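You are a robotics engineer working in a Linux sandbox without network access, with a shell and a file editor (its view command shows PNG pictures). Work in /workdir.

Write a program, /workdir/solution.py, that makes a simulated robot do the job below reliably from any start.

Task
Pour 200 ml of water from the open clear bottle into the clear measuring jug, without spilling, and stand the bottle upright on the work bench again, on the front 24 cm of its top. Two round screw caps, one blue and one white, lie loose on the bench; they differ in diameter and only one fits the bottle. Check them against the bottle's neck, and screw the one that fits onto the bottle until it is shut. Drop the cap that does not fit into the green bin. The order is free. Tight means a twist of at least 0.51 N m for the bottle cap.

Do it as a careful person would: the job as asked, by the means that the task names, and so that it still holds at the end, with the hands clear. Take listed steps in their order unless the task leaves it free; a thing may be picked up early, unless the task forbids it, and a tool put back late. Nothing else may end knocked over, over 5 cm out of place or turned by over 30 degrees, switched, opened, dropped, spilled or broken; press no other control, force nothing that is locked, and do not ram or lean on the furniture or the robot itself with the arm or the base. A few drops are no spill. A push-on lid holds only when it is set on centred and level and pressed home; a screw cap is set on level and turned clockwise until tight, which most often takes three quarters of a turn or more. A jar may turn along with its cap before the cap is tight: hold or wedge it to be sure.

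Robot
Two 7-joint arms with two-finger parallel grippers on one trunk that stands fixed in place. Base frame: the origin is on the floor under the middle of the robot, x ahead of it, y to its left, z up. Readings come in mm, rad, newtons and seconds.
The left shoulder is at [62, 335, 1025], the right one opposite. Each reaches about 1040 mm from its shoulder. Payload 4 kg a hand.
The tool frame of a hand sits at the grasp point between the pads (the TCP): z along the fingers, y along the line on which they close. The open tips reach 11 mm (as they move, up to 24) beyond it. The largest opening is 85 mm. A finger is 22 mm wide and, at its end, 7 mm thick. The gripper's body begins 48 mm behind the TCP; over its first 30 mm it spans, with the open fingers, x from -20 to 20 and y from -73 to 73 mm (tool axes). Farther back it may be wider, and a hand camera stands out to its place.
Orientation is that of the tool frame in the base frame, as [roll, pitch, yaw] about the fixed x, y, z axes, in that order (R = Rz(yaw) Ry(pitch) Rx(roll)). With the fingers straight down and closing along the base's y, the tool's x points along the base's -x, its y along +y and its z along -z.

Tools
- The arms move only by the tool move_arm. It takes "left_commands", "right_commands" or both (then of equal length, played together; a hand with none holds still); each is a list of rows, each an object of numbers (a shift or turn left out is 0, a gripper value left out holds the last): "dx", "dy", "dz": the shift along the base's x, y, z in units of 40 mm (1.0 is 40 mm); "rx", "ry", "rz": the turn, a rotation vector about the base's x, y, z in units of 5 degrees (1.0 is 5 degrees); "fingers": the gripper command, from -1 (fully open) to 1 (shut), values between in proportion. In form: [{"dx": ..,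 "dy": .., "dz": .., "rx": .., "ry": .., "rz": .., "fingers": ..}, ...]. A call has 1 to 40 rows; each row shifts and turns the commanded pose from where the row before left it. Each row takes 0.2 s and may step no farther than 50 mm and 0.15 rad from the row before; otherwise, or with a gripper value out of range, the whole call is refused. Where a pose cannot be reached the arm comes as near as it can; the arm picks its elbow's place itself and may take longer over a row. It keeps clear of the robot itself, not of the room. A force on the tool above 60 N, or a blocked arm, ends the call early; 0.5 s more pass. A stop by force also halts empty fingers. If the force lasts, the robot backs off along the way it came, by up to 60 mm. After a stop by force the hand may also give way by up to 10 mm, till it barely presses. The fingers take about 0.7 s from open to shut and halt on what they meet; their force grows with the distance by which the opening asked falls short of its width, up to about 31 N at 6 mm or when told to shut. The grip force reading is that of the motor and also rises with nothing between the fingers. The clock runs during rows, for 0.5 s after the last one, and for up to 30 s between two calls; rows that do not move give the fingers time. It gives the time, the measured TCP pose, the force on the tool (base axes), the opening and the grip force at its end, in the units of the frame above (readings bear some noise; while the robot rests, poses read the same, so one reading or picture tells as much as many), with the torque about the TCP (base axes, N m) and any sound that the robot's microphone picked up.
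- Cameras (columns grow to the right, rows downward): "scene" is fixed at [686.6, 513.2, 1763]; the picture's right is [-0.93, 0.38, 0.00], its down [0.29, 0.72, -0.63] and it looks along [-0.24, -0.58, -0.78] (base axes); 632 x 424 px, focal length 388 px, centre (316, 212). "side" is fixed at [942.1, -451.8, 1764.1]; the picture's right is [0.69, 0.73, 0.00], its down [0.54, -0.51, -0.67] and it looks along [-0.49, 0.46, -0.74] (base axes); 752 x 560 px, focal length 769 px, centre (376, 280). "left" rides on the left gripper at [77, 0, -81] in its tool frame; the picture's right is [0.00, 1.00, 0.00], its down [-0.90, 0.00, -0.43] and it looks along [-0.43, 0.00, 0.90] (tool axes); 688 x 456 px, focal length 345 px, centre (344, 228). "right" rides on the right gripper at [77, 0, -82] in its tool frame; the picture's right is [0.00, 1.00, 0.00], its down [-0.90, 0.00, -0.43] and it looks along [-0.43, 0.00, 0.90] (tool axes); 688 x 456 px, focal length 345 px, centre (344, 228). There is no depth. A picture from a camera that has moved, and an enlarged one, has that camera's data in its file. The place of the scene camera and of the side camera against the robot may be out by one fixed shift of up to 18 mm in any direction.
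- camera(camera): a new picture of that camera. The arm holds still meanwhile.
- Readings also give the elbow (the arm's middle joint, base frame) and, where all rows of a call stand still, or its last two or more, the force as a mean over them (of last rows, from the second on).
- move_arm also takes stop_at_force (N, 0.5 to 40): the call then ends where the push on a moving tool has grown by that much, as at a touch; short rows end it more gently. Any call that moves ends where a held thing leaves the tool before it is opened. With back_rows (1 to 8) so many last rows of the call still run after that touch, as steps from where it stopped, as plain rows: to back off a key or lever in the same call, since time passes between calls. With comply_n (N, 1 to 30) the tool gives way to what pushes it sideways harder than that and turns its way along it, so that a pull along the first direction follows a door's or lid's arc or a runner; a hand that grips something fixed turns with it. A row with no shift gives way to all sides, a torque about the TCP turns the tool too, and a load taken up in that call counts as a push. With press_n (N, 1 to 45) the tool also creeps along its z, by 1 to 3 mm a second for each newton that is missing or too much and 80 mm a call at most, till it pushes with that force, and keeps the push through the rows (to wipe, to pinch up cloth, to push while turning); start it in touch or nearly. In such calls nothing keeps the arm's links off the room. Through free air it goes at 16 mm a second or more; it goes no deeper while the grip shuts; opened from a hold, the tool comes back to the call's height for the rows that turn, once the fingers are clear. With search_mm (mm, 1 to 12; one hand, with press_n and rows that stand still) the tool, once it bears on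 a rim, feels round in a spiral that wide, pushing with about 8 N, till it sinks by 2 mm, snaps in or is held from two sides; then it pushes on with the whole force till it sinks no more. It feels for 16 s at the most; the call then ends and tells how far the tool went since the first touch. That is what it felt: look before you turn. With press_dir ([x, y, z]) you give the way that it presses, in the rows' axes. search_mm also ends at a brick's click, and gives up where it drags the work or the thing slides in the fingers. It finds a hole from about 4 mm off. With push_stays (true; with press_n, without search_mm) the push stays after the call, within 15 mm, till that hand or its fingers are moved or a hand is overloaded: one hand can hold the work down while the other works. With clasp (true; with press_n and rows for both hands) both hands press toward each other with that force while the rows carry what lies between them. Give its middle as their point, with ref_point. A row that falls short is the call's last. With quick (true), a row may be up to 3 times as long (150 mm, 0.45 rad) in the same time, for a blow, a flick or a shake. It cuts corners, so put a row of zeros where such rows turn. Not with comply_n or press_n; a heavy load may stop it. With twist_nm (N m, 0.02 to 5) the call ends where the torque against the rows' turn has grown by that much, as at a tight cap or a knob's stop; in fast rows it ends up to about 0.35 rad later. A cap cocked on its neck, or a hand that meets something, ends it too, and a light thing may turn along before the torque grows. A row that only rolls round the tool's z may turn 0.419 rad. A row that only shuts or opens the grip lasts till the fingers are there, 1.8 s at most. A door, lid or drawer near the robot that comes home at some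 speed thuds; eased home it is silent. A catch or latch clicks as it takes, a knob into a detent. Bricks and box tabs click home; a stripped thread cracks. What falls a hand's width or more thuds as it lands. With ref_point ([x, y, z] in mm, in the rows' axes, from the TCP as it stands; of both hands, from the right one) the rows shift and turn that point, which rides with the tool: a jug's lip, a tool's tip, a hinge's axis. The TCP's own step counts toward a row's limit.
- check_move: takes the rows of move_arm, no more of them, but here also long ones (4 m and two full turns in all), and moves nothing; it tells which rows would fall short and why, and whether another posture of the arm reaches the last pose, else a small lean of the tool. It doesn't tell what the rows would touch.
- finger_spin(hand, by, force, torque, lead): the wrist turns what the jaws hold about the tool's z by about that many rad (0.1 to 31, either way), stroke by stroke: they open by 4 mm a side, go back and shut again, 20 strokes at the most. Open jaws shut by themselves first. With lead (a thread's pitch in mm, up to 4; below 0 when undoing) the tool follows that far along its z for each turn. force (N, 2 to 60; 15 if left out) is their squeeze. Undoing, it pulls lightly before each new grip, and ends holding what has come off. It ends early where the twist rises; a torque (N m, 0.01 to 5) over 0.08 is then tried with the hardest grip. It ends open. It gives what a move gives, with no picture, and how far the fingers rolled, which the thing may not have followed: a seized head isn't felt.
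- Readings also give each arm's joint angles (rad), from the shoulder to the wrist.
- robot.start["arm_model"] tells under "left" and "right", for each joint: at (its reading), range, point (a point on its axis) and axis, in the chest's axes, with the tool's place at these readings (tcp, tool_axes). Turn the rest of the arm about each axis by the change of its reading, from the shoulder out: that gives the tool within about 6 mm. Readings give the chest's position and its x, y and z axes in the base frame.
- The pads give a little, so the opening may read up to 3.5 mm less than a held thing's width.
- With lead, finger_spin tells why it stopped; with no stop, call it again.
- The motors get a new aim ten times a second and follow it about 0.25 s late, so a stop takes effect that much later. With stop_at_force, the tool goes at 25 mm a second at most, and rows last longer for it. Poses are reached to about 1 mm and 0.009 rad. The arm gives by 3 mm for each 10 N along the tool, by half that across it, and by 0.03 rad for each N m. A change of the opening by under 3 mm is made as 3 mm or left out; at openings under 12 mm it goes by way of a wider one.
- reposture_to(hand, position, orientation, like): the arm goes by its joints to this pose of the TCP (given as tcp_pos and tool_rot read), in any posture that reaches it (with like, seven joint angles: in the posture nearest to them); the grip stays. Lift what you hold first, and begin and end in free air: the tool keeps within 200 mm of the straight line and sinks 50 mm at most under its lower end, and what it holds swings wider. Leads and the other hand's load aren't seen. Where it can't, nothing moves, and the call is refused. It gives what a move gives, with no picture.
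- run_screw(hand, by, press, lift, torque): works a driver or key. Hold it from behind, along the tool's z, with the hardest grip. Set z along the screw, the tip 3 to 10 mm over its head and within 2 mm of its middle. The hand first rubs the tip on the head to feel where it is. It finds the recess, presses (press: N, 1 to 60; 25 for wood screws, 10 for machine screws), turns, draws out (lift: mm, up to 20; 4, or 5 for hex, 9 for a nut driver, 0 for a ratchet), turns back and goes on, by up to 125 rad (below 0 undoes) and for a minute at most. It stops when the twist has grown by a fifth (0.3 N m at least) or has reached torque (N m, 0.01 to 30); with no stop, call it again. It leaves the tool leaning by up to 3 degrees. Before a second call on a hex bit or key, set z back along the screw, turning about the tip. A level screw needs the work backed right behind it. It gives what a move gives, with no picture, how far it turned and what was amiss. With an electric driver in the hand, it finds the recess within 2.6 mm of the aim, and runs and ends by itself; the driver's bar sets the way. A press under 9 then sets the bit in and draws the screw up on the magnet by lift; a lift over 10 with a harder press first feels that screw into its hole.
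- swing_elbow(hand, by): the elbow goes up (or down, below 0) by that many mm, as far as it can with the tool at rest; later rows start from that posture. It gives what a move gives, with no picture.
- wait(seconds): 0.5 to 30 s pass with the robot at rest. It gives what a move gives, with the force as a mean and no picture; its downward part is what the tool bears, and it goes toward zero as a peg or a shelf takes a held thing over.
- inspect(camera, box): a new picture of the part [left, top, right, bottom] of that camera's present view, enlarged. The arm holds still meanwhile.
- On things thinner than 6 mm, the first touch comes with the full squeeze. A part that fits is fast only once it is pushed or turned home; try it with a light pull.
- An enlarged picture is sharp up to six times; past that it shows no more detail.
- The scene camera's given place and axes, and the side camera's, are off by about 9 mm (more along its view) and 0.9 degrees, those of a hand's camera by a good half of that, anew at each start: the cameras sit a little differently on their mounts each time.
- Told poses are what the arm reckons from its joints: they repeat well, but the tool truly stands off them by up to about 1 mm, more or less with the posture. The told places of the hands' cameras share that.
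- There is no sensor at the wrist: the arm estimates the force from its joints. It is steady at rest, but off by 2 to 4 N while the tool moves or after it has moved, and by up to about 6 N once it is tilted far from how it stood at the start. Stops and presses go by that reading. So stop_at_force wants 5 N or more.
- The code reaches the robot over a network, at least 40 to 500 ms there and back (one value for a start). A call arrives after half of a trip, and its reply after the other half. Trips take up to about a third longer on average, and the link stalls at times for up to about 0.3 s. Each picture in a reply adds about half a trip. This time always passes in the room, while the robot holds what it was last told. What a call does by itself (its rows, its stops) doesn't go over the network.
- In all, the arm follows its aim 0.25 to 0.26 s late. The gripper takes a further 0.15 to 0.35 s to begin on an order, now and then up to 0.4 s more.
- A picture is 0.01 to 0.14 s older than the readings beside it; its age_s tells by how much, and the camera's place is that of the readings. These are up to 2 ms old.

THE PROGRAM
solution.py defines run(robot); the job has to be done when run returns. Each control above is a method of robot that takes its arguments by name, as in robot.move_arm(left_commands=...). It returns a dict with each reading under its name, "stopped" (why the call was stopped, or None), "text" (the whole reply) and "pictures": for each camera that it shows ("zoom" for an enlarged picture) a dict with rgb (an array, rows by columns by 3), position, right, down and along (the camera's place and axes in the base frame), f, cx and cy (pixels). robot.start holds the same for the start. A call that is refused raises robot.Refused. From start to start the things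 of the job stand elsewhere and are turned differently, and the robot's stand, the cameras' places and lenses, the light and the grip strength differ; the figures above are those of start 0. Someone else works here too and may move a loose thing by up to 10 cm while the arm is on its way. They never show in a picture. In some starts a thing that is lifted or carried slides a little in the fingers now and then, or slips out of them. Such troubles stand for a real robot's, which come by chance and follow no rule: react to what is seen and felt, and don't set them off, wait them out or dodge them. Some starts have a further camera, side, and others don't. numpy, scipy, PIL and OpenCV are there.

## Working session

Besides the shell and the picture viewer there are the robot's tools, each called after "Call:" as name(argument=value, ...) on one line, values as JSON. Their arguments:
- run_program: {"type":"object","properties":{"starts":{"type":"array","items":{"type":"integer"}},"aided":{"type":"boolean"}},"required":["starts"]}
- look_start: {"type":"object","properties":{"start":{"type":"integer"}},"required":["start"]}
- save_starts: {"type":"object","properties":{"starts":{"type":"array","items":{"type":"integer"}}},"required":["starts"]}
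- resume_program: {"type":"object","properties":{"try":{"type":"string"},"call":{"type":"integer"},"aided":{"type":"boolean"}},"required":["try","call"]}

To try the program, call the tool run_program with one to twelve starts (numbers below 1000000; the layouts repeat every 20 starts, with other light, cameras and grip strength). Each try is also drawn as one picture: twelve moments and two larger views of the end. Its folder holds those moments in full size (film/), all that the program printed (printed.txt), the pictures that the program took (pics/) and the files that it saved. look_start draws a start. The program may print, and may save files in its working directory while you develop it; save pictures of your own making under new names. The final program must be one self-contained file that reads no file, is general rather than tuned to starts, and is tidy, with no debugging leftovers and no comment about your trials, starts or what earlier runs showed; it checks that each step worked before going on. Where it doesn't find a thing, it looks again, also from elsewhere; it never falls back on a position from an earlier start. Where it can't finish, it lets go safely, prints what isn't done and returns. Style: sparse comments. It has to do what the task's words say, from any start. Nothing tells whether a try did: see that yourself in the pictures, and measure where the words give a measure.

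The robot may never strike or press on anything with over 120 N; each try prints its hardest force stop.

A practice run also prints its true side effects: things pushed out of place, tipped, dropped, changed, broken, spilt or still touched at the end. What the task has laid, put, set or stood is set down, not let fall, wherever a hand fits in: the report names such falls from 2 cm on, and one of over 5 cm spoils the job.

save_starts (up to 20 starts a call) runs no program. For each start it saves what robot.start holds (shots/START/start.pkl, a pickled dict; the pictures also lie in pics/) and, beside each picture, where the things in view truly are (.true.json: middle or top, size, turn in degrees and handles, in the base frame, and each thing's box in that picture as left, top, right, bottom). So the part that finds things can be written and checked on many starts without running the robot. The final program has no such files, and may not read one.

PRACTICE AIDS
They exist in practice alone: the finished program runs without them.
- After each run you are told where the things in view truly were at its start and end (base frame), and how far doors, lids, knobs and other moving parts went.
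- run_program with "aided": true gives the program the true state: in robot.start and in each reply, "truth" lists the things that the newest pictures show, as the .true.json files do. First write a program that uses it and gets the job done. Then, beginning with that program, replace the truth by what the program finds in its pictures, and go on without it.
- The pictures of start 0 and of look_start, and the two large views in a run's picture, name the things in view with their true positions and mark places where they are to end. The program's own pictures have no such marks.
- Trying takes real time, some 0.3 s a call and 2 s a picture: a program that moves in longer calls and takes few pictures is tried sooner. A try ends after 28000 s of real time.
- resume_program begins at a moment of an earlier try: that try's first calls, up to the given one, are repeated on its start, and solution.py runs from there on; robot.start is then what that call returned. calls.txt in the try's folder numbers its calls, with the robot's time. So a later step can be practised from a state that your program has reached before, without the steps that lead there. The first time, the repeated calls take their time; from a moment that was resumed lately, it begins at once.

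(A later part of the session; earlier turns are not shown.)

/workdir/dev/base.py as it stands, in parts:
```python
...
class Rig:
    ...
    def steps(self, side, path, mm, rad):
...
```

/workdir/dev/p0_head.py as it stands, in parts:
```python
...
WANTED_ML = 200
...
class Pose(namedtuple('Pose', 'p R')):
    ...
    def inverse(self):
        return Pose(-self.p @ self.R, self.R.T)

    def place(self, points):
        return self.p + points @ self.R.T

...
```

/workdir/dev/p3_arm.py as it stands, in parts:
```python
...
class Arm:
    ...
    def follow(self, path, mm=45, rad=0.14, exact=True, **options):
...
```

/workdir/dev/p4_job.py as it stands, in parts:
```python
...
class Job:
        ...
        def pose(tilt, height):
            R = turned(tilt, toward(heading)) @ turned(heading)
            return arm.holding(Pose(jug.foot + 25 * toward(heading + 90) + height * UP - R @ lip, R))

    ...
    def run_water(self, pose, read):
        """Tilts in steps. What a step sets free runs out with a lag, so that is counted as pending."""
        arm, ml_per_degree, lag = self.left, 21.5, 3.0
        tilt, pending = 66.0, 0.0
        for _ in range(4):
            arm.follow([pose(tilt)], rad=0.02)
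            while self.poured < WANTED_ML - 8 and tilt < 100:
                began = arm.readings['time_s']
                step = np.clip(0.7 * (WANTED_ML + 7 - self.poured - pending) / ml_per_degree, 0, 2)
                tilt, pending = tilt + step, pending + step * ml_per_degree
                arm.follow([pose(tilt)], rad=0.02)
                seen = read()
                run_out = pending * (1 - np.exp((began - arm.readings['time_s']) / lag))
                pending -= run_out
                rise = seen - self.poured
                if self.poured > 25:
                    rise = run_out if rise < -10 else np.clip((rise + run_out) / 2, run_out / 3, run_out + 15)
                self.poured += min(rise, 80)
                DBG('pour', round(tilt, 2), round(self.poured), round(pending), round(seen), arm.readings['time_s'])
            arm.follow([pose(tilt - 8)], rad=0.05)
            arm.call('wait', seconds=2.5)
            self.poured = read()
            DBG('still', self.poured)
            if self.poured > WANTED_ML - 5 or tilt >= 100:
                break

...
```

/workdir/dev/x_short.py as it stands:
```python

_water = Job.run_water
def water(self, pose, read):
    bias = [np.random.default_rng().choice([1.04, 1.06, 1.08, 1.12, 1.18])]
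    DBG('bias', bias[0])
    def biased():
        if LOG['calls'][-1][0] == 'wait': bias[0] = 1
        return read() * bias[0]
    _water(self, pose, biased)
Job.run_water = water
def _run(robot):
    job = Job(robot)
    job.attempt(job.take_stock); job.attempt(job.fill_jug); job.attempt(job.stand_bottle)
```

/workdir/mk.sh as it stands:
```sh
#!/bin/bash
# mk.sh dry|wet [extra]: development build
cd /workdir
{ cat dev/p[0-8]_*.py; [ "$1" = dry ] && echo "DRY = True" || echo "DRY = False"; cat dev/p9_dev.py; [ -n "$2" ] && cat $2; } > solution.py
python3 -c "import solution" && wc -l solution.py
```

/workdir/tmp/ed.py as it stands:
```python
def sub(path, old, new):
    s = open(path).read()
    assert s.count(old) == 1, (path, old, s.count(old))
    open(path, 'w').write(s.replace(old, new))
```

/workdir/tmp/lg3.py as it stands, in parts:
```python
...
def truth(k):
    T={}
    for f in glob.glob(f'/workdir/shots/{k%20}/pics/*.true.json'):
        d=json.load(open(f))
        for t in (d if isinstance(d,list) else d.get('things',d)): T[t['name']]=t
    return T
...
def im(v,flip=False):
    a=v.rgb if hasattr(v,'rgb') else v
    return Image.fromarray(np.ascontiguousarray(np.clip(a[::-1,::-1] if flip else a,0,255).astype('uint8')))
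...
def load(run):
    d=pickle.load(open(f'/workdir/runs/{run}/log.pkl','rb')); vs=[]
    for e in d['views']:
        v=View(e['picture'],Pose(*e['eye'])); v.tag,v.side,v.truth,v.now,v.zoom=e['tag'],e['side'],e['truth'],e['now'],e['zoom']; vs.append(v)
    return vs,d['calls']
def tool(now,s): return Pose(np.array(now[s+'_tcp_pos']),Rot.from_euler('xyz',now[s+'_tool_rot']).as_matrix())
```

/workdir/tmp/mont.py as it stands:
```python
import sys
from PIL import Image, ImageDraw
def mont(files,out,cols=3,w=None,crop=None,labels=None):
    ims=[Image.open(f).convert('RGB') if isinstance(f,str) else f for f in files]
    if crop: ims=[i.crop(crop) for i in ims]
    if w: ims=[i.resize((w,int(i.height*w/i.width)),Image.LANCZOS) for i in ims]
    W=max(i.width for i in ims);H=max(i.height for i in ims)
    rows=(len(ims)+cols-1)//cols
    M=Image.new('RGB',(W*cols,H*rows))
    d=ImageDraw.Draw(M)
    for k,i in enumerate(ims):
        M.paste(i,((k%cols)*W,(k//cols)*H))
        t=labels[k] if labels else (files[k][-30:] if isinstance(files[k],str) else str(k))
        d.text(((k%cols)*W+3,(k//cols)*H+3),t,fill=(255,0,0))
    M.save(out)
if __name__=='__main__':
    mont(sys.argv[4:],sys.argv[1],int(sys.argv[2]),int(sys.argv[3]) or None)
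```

Call:
run_program(starts=[30,31,32,33,34,35], aided=true)

```text
start 30: the program ran to its end; ended at 319 s after 195 calls; force stops 0; side effects: none; picture: runs/022_start30/film.png
truly, at the start (base frame, mm): water bottle middle [524.0, -120.0, 979.0], turned 114.0 degrees; measuring jug middle [511.0, -298.0, 952.0], turned -149.0 degrees; bench front edge top [450.0, -150.0, 880.0], turned 180.0 degrees; canister cap middle [430.0, -130.0, 888.0], turned 180.0 degrees; passed bin middle [649.0, 117.0, 910.0], turned -147.0 degrees; bottle cap middle [430.0, 70.0, 888.0], turned 180.0 degrees; green start button middle [645.0, -260.0, 961.0], slid to -0.0 (shut 0.0, open 4.0)
truly, at the end (base frame, mm): water bottle middle [440.0, 261.0, 979.0], turned 104.0 degrees; measuring jug middle [488.0, -361.0, 952.0], turned -148.0 degrees; bench front edge top [450.0, -150.0, 880.0], turned 180.0 degrees; canister cap middle [430.0, -130.0, 888.0], turned 180.0 degrees; passed bin middle [649.0, 117.0, 910.0], turned -147.0 degrees; tester power switch middle [647.0, -440.0, 966.0], turned to 0.0 degrees (shut 0.0, open 90.0); green start button middle [645.0, -260.0, 961.0], slid to -0.0 (shut 0.0, open 4.0); rework bin middle [680.0, 285.0, 910.0], turned 180.0 degrees; circuit board middle [680.0, 510.0, 889.0], turned -98.0 degrees; bottle cap middle [430.0, 70.0, 888.0], turned 180.0 degrees
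truly, parts that move: green start button slides from 0 (shut) to 4 (open) mm: -0 at the start, -0 to -0 on the way, -0 at the end; yellow read button slides from 0 (shut) to 4 (open) mm: -0 at the start, -0 to -0 on the way, -0 at the end; tester power switch turns from 0 (shut) to 90 (open) degrees: 0 at the start, 0 to 0 on the way, 0 at the end; test probes slides from 0 (shut) to 3 (open) mm: -0 at the start, -0 to -0 on the way, -0 at the end; tester lid turns from 0 (shut) to 100 (open) degrees: 100 at the start, 100 to 100 on the way, 100 at the end
The collar of the neck is 41 mm wide: the blue cap (41 mm) fits, the white cap (48 mm) does not.
Trouble: the jug is not seen where it was.
Poured 198 ml.

start 31: the program ran to its end; ended at 293 s after 205 calls; force stops 0; side effects: none; picture: runs/022_start31/film.png
truly, at the start (base frame, mm): water bottle middle [564.0, -97.0, 979.0], turned 173.0 degrees; measuring jug middle [562.0, -393.0, 952.0], turned 131.0 degrees; bench front edge top [500.0, -150.0, 880.0], turned 180.0 degrees; canister cap middle [480.0, -130.0, 888.0], turned 180.0 degrees; passed bin middle [730.0, 150.0, 910.0], turned 180.0 degrees; bottle cap middle [480.0, 70.0, 888.0], turned 180.0 degrees
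truly, at the end (base frame, mm): water bottle middle [485.0, 256.0, 979.0], turned 150.0 degrees; measuring jug middle [521.0, -360.0, 952.0], turned 131.0 degrees; bench front edge top [500.0, -150.0, 880.0], turned 180.0 degrees; canister cap middle [480.0, -130.0, 888.0], turned 180.0 degrees; passed bin middle [730.0, 150.0, 910.0], turned 180.0 degrees; tester power switch middle [697.0, -440.0, 966.0], turned to 0.0 degrees (shut 0.0, open 90.0); green start button middle [695.0, -260.0, 961.0], slid to -0.0 (shut 0.0, open 4.0); rework bin middle [730.0, 285.0, 910.0], turned 180.0 degrees; bottle cap middle [480.0, 70.0, 888.0], turned 180.0 degrees; circuit board middle [730.0, 510.0, 889.0], turned -98.0 degrees
truly, parts that move: yellow read button slides from 0 (shut) to 4 (open) mm: -0 at the start, -0 to -0 on the way, -0 at the end; green start button slides from 0 (shut) to 4 (open) mm: -0 at the start, -0 to -0 on the way, -0 at the end; tester power switch turns from 0 (shut) to 90 (open) degrees: 0 at the start, 0 to 0 on the way, 0 at the end; tester lid turns from 0 (shut) to 100 (open) degrees: 100 at the start, 100 to 100 on the way, 100 at the end; test probes slides from 0 (shut) to 3 (open) mm: -0 at the start, -0 to -0 on the way, -0 at the end
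The collar of the neck is 42 mm wide: the blue cap (41 mm) fits, the white cap (47 mm) does not.
Trouble: the jug is not seen where it was.
Poured 195 ml.

start 32: the program ran to its end; ended at 217 s after 138 calls; force stops 0; side effects: none; picture: runs/022_start32/film.png
truly, at the start (base frame, mm): water bottle middle [597.0, 1.0, 979.0], turned 28.0 degrees; measuring jug middle [562.0, -228.0, 952.0], turned 133.0 degrees; bench front edge top [500.0, -50.0, 880.0], turned 180.0 degrees; canister cap middle [480.0, -30.0, 888.0], turned 180.0 degrees; passed bin middle [646.0, 215.0, 910.0], turned -101.0 degrees; bottle cap middle [480.0, 170.0, 888.0], turned 180.0 degrees; green start button middle [695.0, -160.0, 961.0], slid to -0.0 (shut 0.0, open 4.0)
truly, at the end (base frame, mm): water bottle middle [486.0, 379.0, 979.0], turned 11.0 degrees; measuring jug middle [562.0, -228.0, 952.0], turned 133.0 degrees; bench front edge top [500.0, -50.0, 880.0], turned 180.0 degrees; canister cap middle [480.0, -30.0, 888.0], turned 180.0 degrees; passed bin middle [646.0, 215.0, 910.0], turned -101.0 degrees; bottle cap middle [480.0, 170.0, 888.0], turned 180.0 degrees; tester power switch middle [697.0, -340.0, 966.0], turned to 0.0 degrees (shut 0.0, open 90.0); rework bin middle [730.0, 385.0, 910.0], turned 180.0 degrees; green start button middle [695.0, -160.0, 961.0], slid to -0.0 (shut 0.0, open 4.0)
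truly, parts that move: green start button slides from 0 (shut) to 4 (open) mm: -0 at the start, -0 to -0 on the way, -0 at the end; yellow read button slides from 0 (shut) to 4 (open) mm: -0 at the start, -0 to -0 on the way, -0 at the end; tester power switch turns from 0 (shut) to 90 (open) degrees: 0 at the start, 0 to 0 on the way, 0 at the end; tester lid turns from 0 (shut) to 100 (open) degrees: 100 at the start, 100 to 100 on the way, 100 at the end; test probes slides from 0 (shut) to 3 (open) mm: -0 at the start, -0 to -0 on the way, -0 at the end
The collar of the neck is 41 mm wide: the blue cap (41 mm) fits, the white cap (48 mm) does not.
Poured 195 ml.

start 33: the program ran to its end; ended at 242 s after 130 calls; force stops 0; side effects: none; picture: runs/022_start33/film.png
truly, at the start (base frame, mm): water bottle middle [536.0, 73.0, 979.0], turned -93.0 degrees; measuring jug middle [518.0, -191.0, 952.0], turned 25.0 degrees; bench front edge top [450.0, -50.0, 880.0], turned 180.0 degrees; canister cap middle [430.0, -30.0, 888.0], turned 180.0 degrees; passed bin middle [680.0, 250.0, 910.0], turned 180.0 degrees; bottle cap middle [430.0, 170.0, 888.0], turned 180.0 degrees; green start button middle [645.0, -160.0, 961.0], slid to -0.0 (shut 0.0, open 4.0)
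truly, at the end (base frame, mm): water bottle middle [436.0, 342.0, 979.0], turned -103.0 degrees; measuring jug middle [518.0, -191.0, 952.0], turned 25.0 degrees; bench front edge top [450.0, -50.0, 880.0], turned 180.0 degrees; canister cap middle [430.0, -30.0, 888.0], turned 180.0 degrees; passed bin middle [680.0, 250.0, 910.0], turned 180.0 degrees; tester power switch middle [647.0, -340.0, 966.0], turned to 0.0 degrees (shut 0.0, open 90.0); bottle cap middle [430.0, 170.0, 888.0], turned 180.0 degrees; rework bin middle [680.0, 385.0, 910.0], turned 180.0 degrees; green start button middle [645.0, -160.0, 961.0], slid to -0.0 (shut 0.0, open 4.0); circuit board middle [667.0, -599.0, 918.0], turned 179.0 degrees
truly, parts that move: green start button slides from 0 (shut) to 4 (open) mm: -0 at the start, -0 to -0 on the way, -0 at the end; yellow read button slides from 0 (shut) to 4 (open) mm: -0 at the start, -0 to -0 on the way, -0 at the end; tester power switch turns from 0 (shut) to 90 (open) degrees: 0 at the start, 0 to 0 on the way, 0 at the end; tester lid turns from 0 (shut) to 100 (open) degrees: 100 at the start, 100 to 100 on the way, 100 at the end; test probes slides from 0 (shut) to 3 (open) mm: -0 at the start, -0 to -0 on the way, -0 at the end
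The collar of the neck is 42 mm wide: the blue cap (41 mm) fits, the white cap (48 mm) does not.
Poured 205 ml.

start 34: the program ran to its end; ended at 219 s after 136 calls; force stops 0; side effects: none; picture: runs/022_start34/film.png
truly, at the start (base frame, mm): water bottle middle [584.0, -20.0, 979.0], turned 95.0 degrees; measuring jug middle [559.0, -324.0, 952.0], turned 123.0 degrees; bench front edge top [500.0, -100.0, 880.0], turned 180.0 degrees; canister cap middle [480.0, -80.0, 888.0], turned 180.0 degrees; passed bin middle [667.0, 168.0, 910.0], turned 47.0 degrees; bottle cap middle [480.0, 120.0, 888.0], turned 180.0 degrees; green start button middle [695.0, -210.0, 961.0], slid to -0.0 (shut 0.0, open 4.0)
truly, at the end (base frame, mm): water bottle middle [488.0, 301.0, 979.0], turned 85.0 degrees; measuring jug middle [559.0, -324.0, 952.0], turned 123.0 degrees; bench front edge top [500.0, -100.0, 880.0], turned 180.0 degrees; canister cap middle [480.0, -80.0, 888.0], turned 180.0 degrees; passed bin middle [667.0, 168.0, 910.0], turned 47.0 degrees; tester power switch middle [697.0, -390.0, 966.0], turned to 0.0 degrees (shut 0.0, open 90.0); bottle cap middle [480.0, 120.0, 888.0], turned 180.0 degrees; rework bin middle [730.0, 335.0, 910.0], turned 180.0 degrees; green start button middle [695.0, -210.0, 961.0], slid to -0.0 (shut 0.0, open 4.0)
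truly, parts that move: green start button slides from 0 (shut) to 4 (open) mm: -0 at the start, -0 to -0 on the way, -0 at the end; yellow read button slides from 0 (shut) to 4 (open) mm: -0 at the start, -0 to -0 on the way, -0 at the end; tester power switch turns from 0 (shut) to 90 (open) degrees: 0 at the start, 0 to 0 on the way, 0 at the end; tester lid turns from 0 (shut) to 100 (open) degrees: 100 at the start, 100 to 100 on the way, 100 at the end; test probes slides from 0 (shut) to 3 (open) mm: -0 at the start, -0 to -0 on the way, -0 at the end
The collar of the neck is 42 mm wide: the blue cap (41 mm) fits, the white cap (47 mm) does not.
Poured 198 ml.

start 35: the program ran to its end; ended at 212 s after 152 calls; force stops 0; side effects: none; picture: runs/022_start35/film.png
truly, at the start (base frame, mm): water bottle middle [571.0, -32.0, 979.0], turned 180.0 degrees; measuring jug middle [577.0, -226.0, 952.0], turned 119.0 degrees; bench front edge top [500.0, -50.0, 880.0], turned 180.0 degrees; canister cap middle [480.0, -30.0, 888.0], turned 180.0 degrees; passed bin middle [654.0, 204.0, 910.0], turned -159.0 degrees; bottle cap middle [480.0, 170.0, 888.0], turned 180.0 degrees; green start button middle [695.0, -160.0, 961.0], slid to -0.0 (shut 0.0, open 4.0)
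truly, at the end (base frame, mm): water bottle middle [485.0, 361.0, 979.0], turned 174.0 degrees; measuring jug middle [577.0, -226.0, 952.0], turned 119.0 degrees; bench front edge top [500.0, -50.0, 880.0], turned 180.0 degrees; canister cap middle [480.0, -30.0, 888.0], turned 180.0 degrees; passed bin middle [654.0, 204.0, 910.0], turned -159.0 degrees; bottle cap middle [480.0, 170.0, 888.0], turned 180.0 degrees; tester power switch middle [697.0, -340.0, 966.0], turned to 0.0 degrees (shut 0.0, open 90.0); rework bin middle [730.0, 385.0, 910.0], turned 180.0 degrees; green start button middle [695.0, -160.0, 961.0], slid to -0.0 (shut 0.0, open 4.0)
truly, parts that move: green start button slides from 0 (shut) to 4 (open) mm: -0 at the start, -0 to -0 on the way, -0 at the end; yellow read button slides from 0 (shut) to 4 (open) mm: -0 at the start, -0 to -0 on the way, -0 at the end; tester power switch turns from 0 (shut) to 90 (open) degrees: 0 at the start, 0 to 0 on the way, 0 at the end; tester lid turns from 0 (shut) to 100 (open) degrees: 100 at the start, 100 to 100 on the way, 100 at the end; test probes slides from 0 (shut) to 3 (open) mm: -0 at the start, -0 to -0 on the way, -0 at the end
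The collar of the neck is 42 mm wide: the blue cap (41 mm) fits, the white cap (48 mm) does not.
Poured 195 ml.
```

```bash
cd /workdir; for d in runs/022_*; do echo -n "$d: $(grep -h bias $d/notes.txt | cut -d' ' -f3-) "; grep -h " still\| pour " $d/notes.txt | tail -12 | awk '{ if ($3=="still") printf "[STILL %s] ", $4; else printf "(%s p%s n%s s%s) ", $4,$5,$6,$7}'; echo; done; cat runs/022_start30/notes.txt | grep -v " pour " | cut -c1-260; cat runs/022_start31/notes.txt | grep -v " pour " | cut -c1-260
```

```text
runs/022_start30: bias 1.12 (78.0 p5 n48 s5) (80.0 p6 n48 s6) (82.0 p0 n49 s0) (84.0 p32 n47 s32) (86.0 p72 n45 s66) (88.0 p114 n44 s113) (89.6 p150 n41 s150) (90.1 p176 n30 s179) (90.15 p195 n17 s201) [STILL 186.88] (90.24 p195 n13 s197) [STILL 198.38] 
runs/022_start31: bias 1.18 (86.0 p63 n73 s56) (88.0 p109 n73 s111) (88.83 p137 n61 s137) (89.12 p165 n43 s170) (89.12 p186 n29 s192) (89.12 p199 n19 s202) [STILL 178.91] (89.4 p187 n20 s189) (89.41 p194 n13 s195) [STILL 191.8] (89.47 p197 n11 s198) [STILL 195.37] 
runs/022_start32: bias 1.06 (78.0 p4 n65 s4) (80.0 p0 n67 s0) (82.0 p26 n63 s26) (84.0 p56 n66 s46) (86.0 p87 n69 s78) (87.67 p124 n63 s119) (88.32 p153 n50 s156) (88.44 p172 n35 s174) (88.44 p182 n24 s179) (88.49 p195 n16 s200) [STILL 192.93] [STILL 195.17] 
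runs/022_start33: bias 1.04 (72.0 p8 n40 s8) (74.0 p6 n41 s6) (76.0 p4 n43 s4) (78.0 p4 n44 s4) (80.0 p31 n45 s31) (82.0 p66 n44 s57) (84.0 p104 n42 s98) (85.99 p144 n45 s144) (86.59 p173 n30 s174) (86.73 p189 n17 s190) (86.74 p196 n9 s193) [STILL 205.03] 
runs/022_start34: bias 1.04 (78.0 p7 n56 s7) (80.0 p4 n58 s4) (82.0 p0 n59 s0) (84.0 p8 n58 s8) (86.0 p48 n57 s48) (88.0 p90 n59 s91) (89.89 p132 n56 s131) (90.49 p160 n44 s161) (90.62 p178 n29 s180) (90.62 p189 n19 s189) (90.62 p199 n11 s203) [STILL 197.57] 
runs/022_start35: bias 1.08 (87.62 p123 n69 s123) (88.12 p148 n57 s150) (88.2 p167 n42 s170) (88.2 p179 n31 s181) (88.2 p187 n22 s185) (88.2 p194 n17 s196) [STILL 183.57] (88.42 p189 n16 s189) (88.48 p194 n13 s194) [STILL 194.32] [STILL 194.65] [STILL 195.32] 
48.2 #40 survey 879.6 327.0 bottle [ 0.1 -0.9] jug [ 0.7 -0.1] green bin [-0.1 -0.6] blue cap [ 0.3 -0.1] white cap [ 0.5 -0.3] 212 33.69 [20.7, 23.8]
88.9 #47 MISSED attempt/fill_jug/pour/face_jug/approach jug 1.0 0.02 err [23.8 62.7] view 11
88.9 #47 TROUBLE fill_jug the jug is not seen where it was
154.2 #97 surveyed [] [array([-0.1, -0.7]), array([ 0.6, -0.6]), array([ 0. , -1.1]), array([ 0.3, -0.3]), array([-0.1, -0.5])]
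218.4 #128 bottle slide [3. 0. 0.] 0.37528
227.6 #133 bottle slide [3. 0. 0.] 0.39866734
233.7 #138 gauge [ 501.6 -352.4  879.7] 0.51
233.7 #138 bias 1.12
267.2 #170 still 186.88
276.7 #176 still 198.38
285.7 #180 bottle slide [4. 0. 0.] 0.39751735
303.3 #184 touch [439.1 260.1 879.3]
318.7 #195 real 1006 cpu 43 MB 198 {'camera': 61, 'move_arm': 578, 'inspect': 142, 'wait': 96, 'reposture_to': 12, 'check_move': 56}
40.2 #40 survey 880.49 376.0 bottle [-0.6 -0.3] jug [-0.3  0.6] green bin [-0.2  0.9] blue cap [-0.6 -0.4] white cap [-0.6 -0.1] 132 180.0 [20.6, 23.7]
80.4 #47 MISSED attempt/fill_jug/pour/face_jug/approach jug 0.97 -0.0 err [ 40.7 -32.4] view 11
80.4 #47 TROUBLE fill_jug the jug is not seen where it was
135.9 #97 surveyed [] [array([ 0., -0.]), array([0.2, 0.9]), array([-0.2,  0.9]), array([-0.6, -0.4]), array([-0.2,  0.7])]
194.1 #128 bottle slide [ 8.  0. -4.] 0.4458116
204.0 #133 bottle slide [ 7.  0. -1.] 0.44464228
209.0 #138 gauge [ 531.5 -370.7  880.2] 0.47
209.0 #138 bias 1.18
236.0 #172 still 178.91
245.2 #180 still 191.8
253.4 #186 still 195.37
261.5 #190 bottle slide [1. 0. 0.] 0.36649725
279.3 #194 touch [484.9 259.3 886.5]
292.8 #205 real 964 cpu 42 MB 198 {'inspect': 109, 'check_move': 45, 'wait': 92, 'move_arm': 608, 'reposture_to': 11, 'camera': 55}
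```

```bash
cd /workdir && grep -h " touch " runs/01[2-8]_*/notes.txt runs/022_*/notes.txt | sed 's/.*\[//; s/\]//' | awk '{printf "%s ", $3}'; echo; cd tmp && python3 - <<'E'
from lg3 import *
vs,calls=load('022_start31')
for i,c in enumerate(calls):
    if 188<i<199 and c[0]=='move_arm':
        r=c[4]; print(i,c[2],len(c[3]['left_commands']),r['left_tcp_pos'],r['left_ft_force'],r['left_grip_width'],r['stopped'],[ (t['centre'],t.get('tilt')) for t in r.get('truth',[]) if t['name']=='water bottle'])
ims=[]
for v in vs:
    if v.side=='left' and ('take_bottle' in v.tag or 'pour' in v.tag or 'stand' in v.tag):
        t=v.truth['water bottle']; T=tool(v.now,'left')
        print(v.tag, T.inverse.place(np.array(t['centre'])), {k:x for k,x in t.items() if k not in('name','box')})
        if not v.tag.endswith('approach'): ims.append(im(v))
mont(ims,'m2.png',2)
E
```

```text
879.7 883. 879.8 884.4 879.7 878.6 880. 899. 880.1 880. 880.9 879.8 880.2 883.1 878.7 877.1 882.7 880.5 880.8 883. 880.7 881. 880.9 880.1 878.5 880.5 880.4 880.6 880.3 880.7 880.3 881.3 881.1 879.1 881.3 880.8 878.8 879.3 881.7 880.7 881.9 880.9 880.9 882. 881.8 881.1 877.2 880.9 881. 879.7 876.8 881.2 879.7 881.1 881.1 879.1 877.4 881.1 880.9 880.8 881.4 881.2 877.2 880.8 880. 881.5 881.1 879.7 881.3 881. 879. 881.3 881.1 879. 881.7 880.8 878.6 881.5 880.6 879.1 881.9 880.8 879.2 881.9 878.9 880.6 878.9 894.8 878.8 883.3 878.8 879.9 879.6 879.4 878.5 878.9 879.9 879.9 879. 879.4 879.4 879.8 879. 879.8 879.3 880.3 879.6 880.1 879.8 881. 881.2 880.8 881.3 879. 879.4 879.3 879.8 879.5 879.2 879.9 879.9 881.5 880.9 889.7 888.9 887.9 878.8 881.2 879.3 886.5 879.2 878.2 880. 880.3 
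191 attempt/stand_bottle/set_down 24 [485.7, 260.1, 1160.6] [-0.5, 2.4, 0.5] 68.8 None [([485.0, 263.0, 1154.0], 4)]
192 attempt/stand_bottle/set_down 7 [484.9, 259.5, 1026.7] [0.0, 3.5, -0.4] 68.8 None [([484.0, 263.0, 1020.0], 4)]
193 attempt/stand_bottle/set_down 21 [484.6, 259.7, 987.5] [0.3, 2.6, 3.3] 68.8 stopped in row 16 (left hand): the force on the tool changed by as much as was asked; the commanded pose now lies on the row's line, as far along as the tool got [([484.0, 263.0, 981.0], 4)]
194 attempt/stand_bottle/set_down 1 [484.6, 259.6, 987.8] [0.1, 2.5, 0.7] 68.8 None [([484.0, 263.0, 981.0], 4)]
195 attempt/stand_bottle/set_down/let_go 1 [484.6, 259.7, 987.9] [0.1, 2.4, 2.5] 85.2 None [([485.0, 256.0, 979.0], 0)]
196 attempt/stand_bottle/set_down 4 [461.6, 345.8, 1003.0] [-1.2, 3.1, 2.3] 85.2 None [([485.0, 256.0, 979.0], 0)]
attempt/fill_jug/pour/take_bottle/approach [-143.33   -0.11  125.1 ] {'centre': [564.0, -97.0, 979.0], 'size': [72.0, 72.0, 198.0], 'yaw': 173.0, 'tilt': 0, 'foot_top_z': [880.0, 1078.0]}
attempt/fill_jug/pour/take_bottle/approach [-70.46  -0.39 112.23] {'centre': [564.0, -97.0, 979.0], 'size': [72.0, 72.0, 198.0], 'yaw': 173.0, 'tilt': 0, 'foot_top_z': [880.0, 1078.0]}
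attempt/fill_jug/pour/take_bottle/approach [ 2.92 -0.26 99.38] {'centre': [564.0, -97.0, 979.0], 'size': [72.0, 72.0, 198.0], 'yaw': 173.0, 'tilt': 0, 'foot_top_z': [880.0, 1078.0]}
attempt/fill_jug/pour/take_bottle/approach [ 2.28 -0.9  50.01] {'centre': [564.0, -97.0, 979.0], 'size': [72.0, 72.0, 198.0], 'yaw': 173.0, 'tilt': 0, 'foot_top_z': [880.0, 1078.0]}
attempt/fill_jug/pour/take_bottle [ 0.24 -0.26 -0.37] {'centre': [564.0, -97.0, 1157.0], 'size': [72.0, 72.0, 198.0], 'yaw': 168.0, 'tilt': 1, 'foot_top_z': [1058.0, 1257.0]}
attempt/fill_jug/pour [-0.23  0.47 -1.22] {'centre': [587.0, -270.0, 1147.0], 'size': [72.0, 72.0, 198.0], 'yaw': -177.0, 'tilt': 55, 'foot_top_z': [1049.0, 1246.0]}
attempt/stand_bottle [-0.88 -0.29 -0.96] {'centre': [551.0, -332.0, 1160.0], 'size': [72.0, 72.0, 198.0], 'yaw': -164.0, 'tilt': 2, 'foot_top_z': [1060.0, 1260.0]}
attempt/stand_bottle [-8.34  0.47 95.13] {'centre': [485.0, 256.0, 979.0], 'size': [72.0, 72.0, 198.0], 'yaw': 150.0, 'tilt': 0, 'foot_top_z': [880.0, 1078.0]}
```

View /workdir/tmp/m2.png

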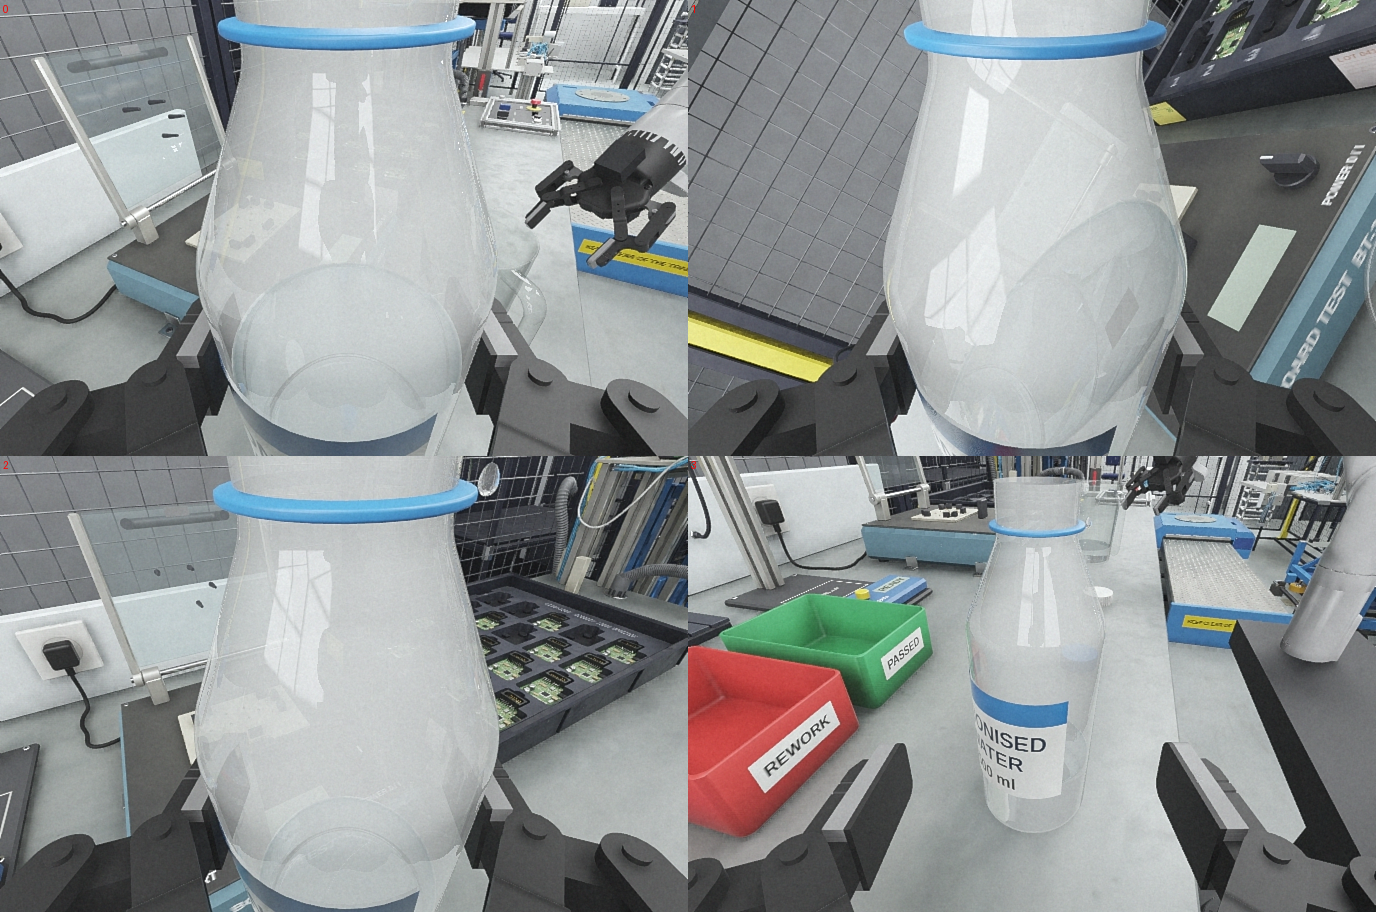

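```bash
cd /workdir && python3 - <<'E'
import sys
sys.path.insert(0, 'tmp')
from ed import sub
sub('dev/p4_job.py', '''        for _ in range(4):
            arm.follow([pose(tilt)], rad=0.02)
            while self.poured < WANTED_ML - 8 and tilt < 100:
''', '''        for early in (8, 2, 2, 2):
            arm.follow([pose(tilt)], rad=0.02)
            while self.poured < WANTED_ML - early and tilt < 100:
''')
sub('dev/p4_job.py', '''"""Tilts in steps. What a step sets free runs out with a lag, so that is counted as pending."""''',
    '''"""Tilts in steps, stops early and tops up if need be. What a step sets free is pending: it runs out late."""''')
sub('dev/x_short.py', '[1.04, 1.06, 1.08, 1.12, 1.18]', '[1.06, 1.08, 1.12]')
E
./mk.sh wet dev/x_short.py
```

```text
1486 solution.py
```

Call:
run_program(starts=[36,37,38,39], aided=true)

```text
start 36: the program ran to its end; ended at 228 s after 138 calls; force stops 0; side effects: none; picture: runs/023_start36/film.png
truly, at the start (base frame, mm): water bottle middle [566.0, -26.0, 979.0], turned 22.0 degrees; measuring jug middle [566.0, -296.0, 952.0], turned -159.0 degrees; bench front edge top [500.0, -100.0, 880.0], turned 180.0 degrees; canister cap middle [480.0, -80.0, 888.0], turned 180.0 degrees; passed bin middle [786.0, 170.0, 910.0], turned 177.0 degrees; bottle cap middle [480.0, 120.0, 888.0], turned 180.0 degrees
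truly, at the end (base frame, mm): water bottle middle [486.0, 301.0, 979.0], turned 12.0 degrees; measuring jug middle [566.0, -296.0, 952.0], turned -159.0 degrees; bench front edge top [500.0, -100.0, 880.0], turned 180.0 degrees; canister cap middle [480.0, -80.0, 888.0], turned 180.0 degrees; passed bin middle [786.0, 170.0, 910.0], turned 177.0 degrees; tester power switch middle [697.0, -390.0, 966.0], turned to 0.0 degrees (shut 0.0, open 90.0); bottle cap middle [480.0, 120.0, 888.0], turned 180.0 degrees; rework bin middle [730.0, 335.0, 910.0], turned 180.0 degrees; green start button middle [695.0, -210.0, 961.0], slid to -0.0 (shut 0.0, open 4.0)
truly, parts that move: yellow read button slides from 0 (shut) to 4 (open) mm: -0 at the start, -0 to -0 on the way, -0 at the end; green start button slides from 0 (shut) to 4 (open) mm: -0 at the start, -0 to -0 on the way, -0 at the end; tester power switch turns from 0 (shut) to 90 (open) degrees: 0 at the start, 0 to 0 on the way, 0 at the end; tester lid turns from 0 (shut) to 100 (open) degrees: 100 at the start, 100 to 100 on the way, 100 at the end; test probes slides from 0 (shut) to 3 (open) mm: -0 at the start, -0 to -0 on the way, -0 at the end
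The collar of the neck is 42 mm wide: the blue cap (41 mm) fits, the white cap (48 mm) does not.
Poured 201 ml.

start 37: the program ran to its end; ended at 211 s after 140 calls; force stops 0; side effects: none; picture: runs/023_start37/film.png
truly, at the start (base frame, mm): water bottle middle [546.0, -45.0, 979.0], turned -94.0 degrees; measuring jug middle [562.0, -341.0, 952.0], turned -13.0 degrees; bench front edge top [500.0, -150.0, 880.0], turned 180.0 degrees; canister cap middle [480.0, -130.0, 888.0], turned 180.0 degrees; passed bin middle [633.0, 107.0, 910.0], turned 21.0 degrees; bottle cap middle [480.0, 70.0, 888.0], turned 180.0 degrees
truly, at the end (base frame, mm): water bottle middle [486.0, 281.0, 979.0], turned -91.0 degrees; measuring jug middle [562.0, -341.0, 952.0], turned -13.0 degrees; bench front edge top [500.0, -150.0, 880.0], turned 180.0 degrees; canister cap middle [480.0, -130.0, 888.0], turned 180.0 degrees; passed bin middle [633.0, 107.0, 910.0], turned 21.0 degrees; tester power switch middle [697.0, -440.0, 966.0], turned to 0.0 degrees (shut 0.0, open 90.0); green start button middle [695.0, -260.0, 961.0], slid to -0.0 (shut 0.0, open 4.0); rework bin middle [730.0, 285.0, 910.0], turned 180.0 degrees; bottle cap middle [480.0, 70.0, 888.0], turned 180.0 degrees; circuit board middle [730.0, 510.0, 889.0], turned -98.0 degrees
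truly, parts that move: yellow read button slides from 0 (shut) to 4 (open) mm: -0 at the start, -0 to -0 on the way, -0 at the end; green start button slides from 0 (shut) to 4 (open) mm: -0 at the start, -0 to -0 on the way, -0 at the end; tester power switch turns from 0 (shut) to 90 (open) degrees: 0 at the start, 0 to 0 on the way, 0 at the end; tester lid turns from 0 (shut) to 100 (open) degrees: 100 at the start, 100 to 100 on the way, 100 at the end
The collar of the neck is 42 mm wide: the blue cap (41 mm) fits, the white cap (48 mm) does not.
Poured 198 ml.

start 38: the program ran to its end; ended at 219 s after 134 calls; force stops 0; side effects: none; picture: runs/023_start38/film.png
truly, at the start (base frame, mm): water bottle middle [561.0, -7.0, 979.0], turned -79.0 degrees; measuring jug middle [557.0, -264.0, 952.0], turned -10.0 degrees; bench front edge top [500.0, -50.0, 880.0], turned 180.0 degrees; canister cap middle [480.0, -30.0, 888.0], turned 180.0 degrees; passed bin middle [674.0, 174.0, 910.0], turned 32.0 degrees; bottle cap middle [480.0, 170.0, 888.0], turned 180.0 degrees; green start button middle [695.0, -160.0, 961.0], slid to -0.0 (shut 0.0, open 4.0)
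truly, at the end (base frame, mm): water bottle middle [488.0, 338.0, 979.0], turned -90.0 degrees; measuring jug middle [557.0, -264.0, 952.0], turned -10.0 degrees; bench front edge top [500.0, -50.0, 880.0], turned 180.0 degrees; canister cap middle [480.0, -30.0, 888.0], turned 180.0 degrees; passed bin middle [674.0, 174.0, 910.0], turned 32.0 degrees; bottle cap middle [480.0, 170.0, 888.0], turned 180.0 degrees; tester power switch middle [697.0, -340.0, 966.0], turned to 0.0 degrees (shut 0.0, open 90.0); rework bin middle [730.0, 385.0, 910.0], turned 180.0 degrees; green start button middle [695.0, -160.0, 961.0], slid to -0.0 (shut 0.0, open 4.0)
truly, parts that move: green start button slides from 0 (shut) to 4 (open) mm: -0 at the start, -0 to -0 on the way, -0 at the end; yellow read button slides from 0 (shut) to 4 (open) mm: -0 at the start, -0 to -0 on the way, -0 at the end; tester power switch turns from 0 (shut) to 90 (open) degrees: 0 at the start, 0 to 0 on the way, 0 at the end; tester lid turns from 0 (shut) to 100 (open) degrees: 100 at the start, 100 to 100 on the way, 100 at the end; test probes slides from 0 (shut) to 3 (open) mm: -0 at the start, -0 to -0 on the way, -0 at the end
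The collar of the neck is 41 mm wide: the blue cap (41 mm) fits, the white cap (48 mm) does not.
Poured 196 ml.

start 39: the program ran to its end; ended at 304 s after 189 calls; force stops 0; side effects: none; picture: runs/023_start39/film.png
truly, at the start (base frame, mm): water bottle middle [577.0, -38.0, 979.0], turned -25.0 degrees; measuring jug middle [573.0, -274.0, 952.0], turned 35.0 degrees; bench front edge top [500.0, -100.0, 880.0], turned 180.0 degrees; canister cap middle [480.0, -80.0, 888.0], turned 180.0 degrees; passed bin middle [670.0, 182.0, 910.0], turned -92.0 degrees; bottle cap middle [480.0, 120.0, 888.0], turned 180.0 degrees
truly, at the end (base frame, mm): water bottle middle [489.0, 317.0, 979.0], turned -30.0 degrees; measuring jug middle [531.0, -183.0, 952.0], turned 36.0 degrees; bench front edge top [500.0, -100.0, 880.0], turned 180.0 degrees; canister cap middle [480.0, -80.0, 888.0], turned 180.0 degrees; passed bin middle [670.0, 182.0, 910.0], turned -92.0 degrees; tester power switch middle [697.0, -390.0, 966.0], turned to 0.0 degrees (shut 0.0, open 90.0); bottle cap middle [480.0, 120.0, 888.0], turned 180.0 degrees; rework bin middle [730.0, 335.0, 910.0], turned 180.0 degrees; green start button middle [695.0, -210.0, 961.0], slid to -0.0 (shut 0.0, open 4.0)
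truly, parts that move: yellow read button slides from 0 (shut) to 4 (open) mm: -0 at the start, -0 to -0 on the way, -0 at the end; green start button slides from 0 (shut) to 4 (open) mm: -0 at the start, -0 to -0 on the way, -0 at the end; tester power switch turns from 0 (shut) to 90 (open) degrees: 0 at the start, 0 to 0 on the way, 0 at the end; tester lid turns from 0 (shut) to 100 (open) degrees: 100 at the start, 100 to 100 on the way, 100 at the end; test probes slides from 0 (shut) to 3 (open) mm: -0 at the start, -0 to -0 on the way, -0 at the end
The collar of the neck is 42 mm wide: the blue cap (41 mm) fits, the white cap (48 mm) does not.
Trouble: the jug is not seen where it was.
Poured 202 ml.
```

```bash
cd /workdir; for d in runs/023_*; do echo -n "$d: "; grep -h " still\| pour " $d/notes.txt | tail -8 | awk '{ if ($3=="still") printf "[STILL %s] ", $4; else printf "(%s p%s n%s s%s) ", $4,$5,$6,$7}'; echo; done; python3 mkfinal.py && python3 -c "import solution" && cp solution.py old/final_v2.py && diff old/final_v1.py solution.py
```

```text
runs/023_start36: (85.46 p142 n50 s142) (85.93 p168 n37 s171) (85.99 p190 n23 s197) (85.99 p201 n14 s204) [STILL 188.56] (86.12 p194 n12 s195) (86.13 p200 n8 s201) [STILL 201.42] 
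runs/023_start37: (87.25 p135 n61 s136) (87.62 p160 n46 s162) (87.65 p177 n31 s179) (87.65 p185 n21 s183) (87.68 p196 n15 s199) [STILL 194.24] (87.68 p199 n11 s200) [STILL 197.74] 
runs/023_start38: (84.0 p48 n57 s48) (86.0 p83 n58 s77) (88.0 p128 n58 s129) (88.71 p160 n46 s165) (88.75 p179 n28 s179) (88.75 p188 n18 s186) (88.81 p199 n11 s203) [STILL 196.22] 
runs/023_start39: (82.0 p36 n46 s36) (84.0 p73 n49 s70) (86.0 p109 n50 s103) (87.55 p144 n46 s141) (88.11 p169 n34 s170) (88.24 p187 n22 s190) (88.24 p194 n13 s193) [STILL 202.45] 
unused def __matmul__
1389 lines
1108c1108
<         """Tilts in steps. What a step sets free runs out with a lag, so that is counted as pending."""
---
>         """Tilts in steps, stops early and tops up if need be. What a step sets free is pending: it runs out late."""
1111,1112c1111,1113
<         for _ in range(4):
<             while self.poured < WANTED_ML - 8 and tilt < 100:
---
>         for early in (8, 2, 2, 2):
>             arm.follow([pose(tilt)], rad=0.02)
>             while self.poured < WANTED_ML - early and tilt < 100:
1127c1128
<             if self.poured > WANTED_ML - 8 or tilt >= 100:
---
>             if self.poured > WANTED_ML - 5 or tilt >= 100:
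1129d1129
<             arm.follow([pose(tilt)], rad=0.02)
```

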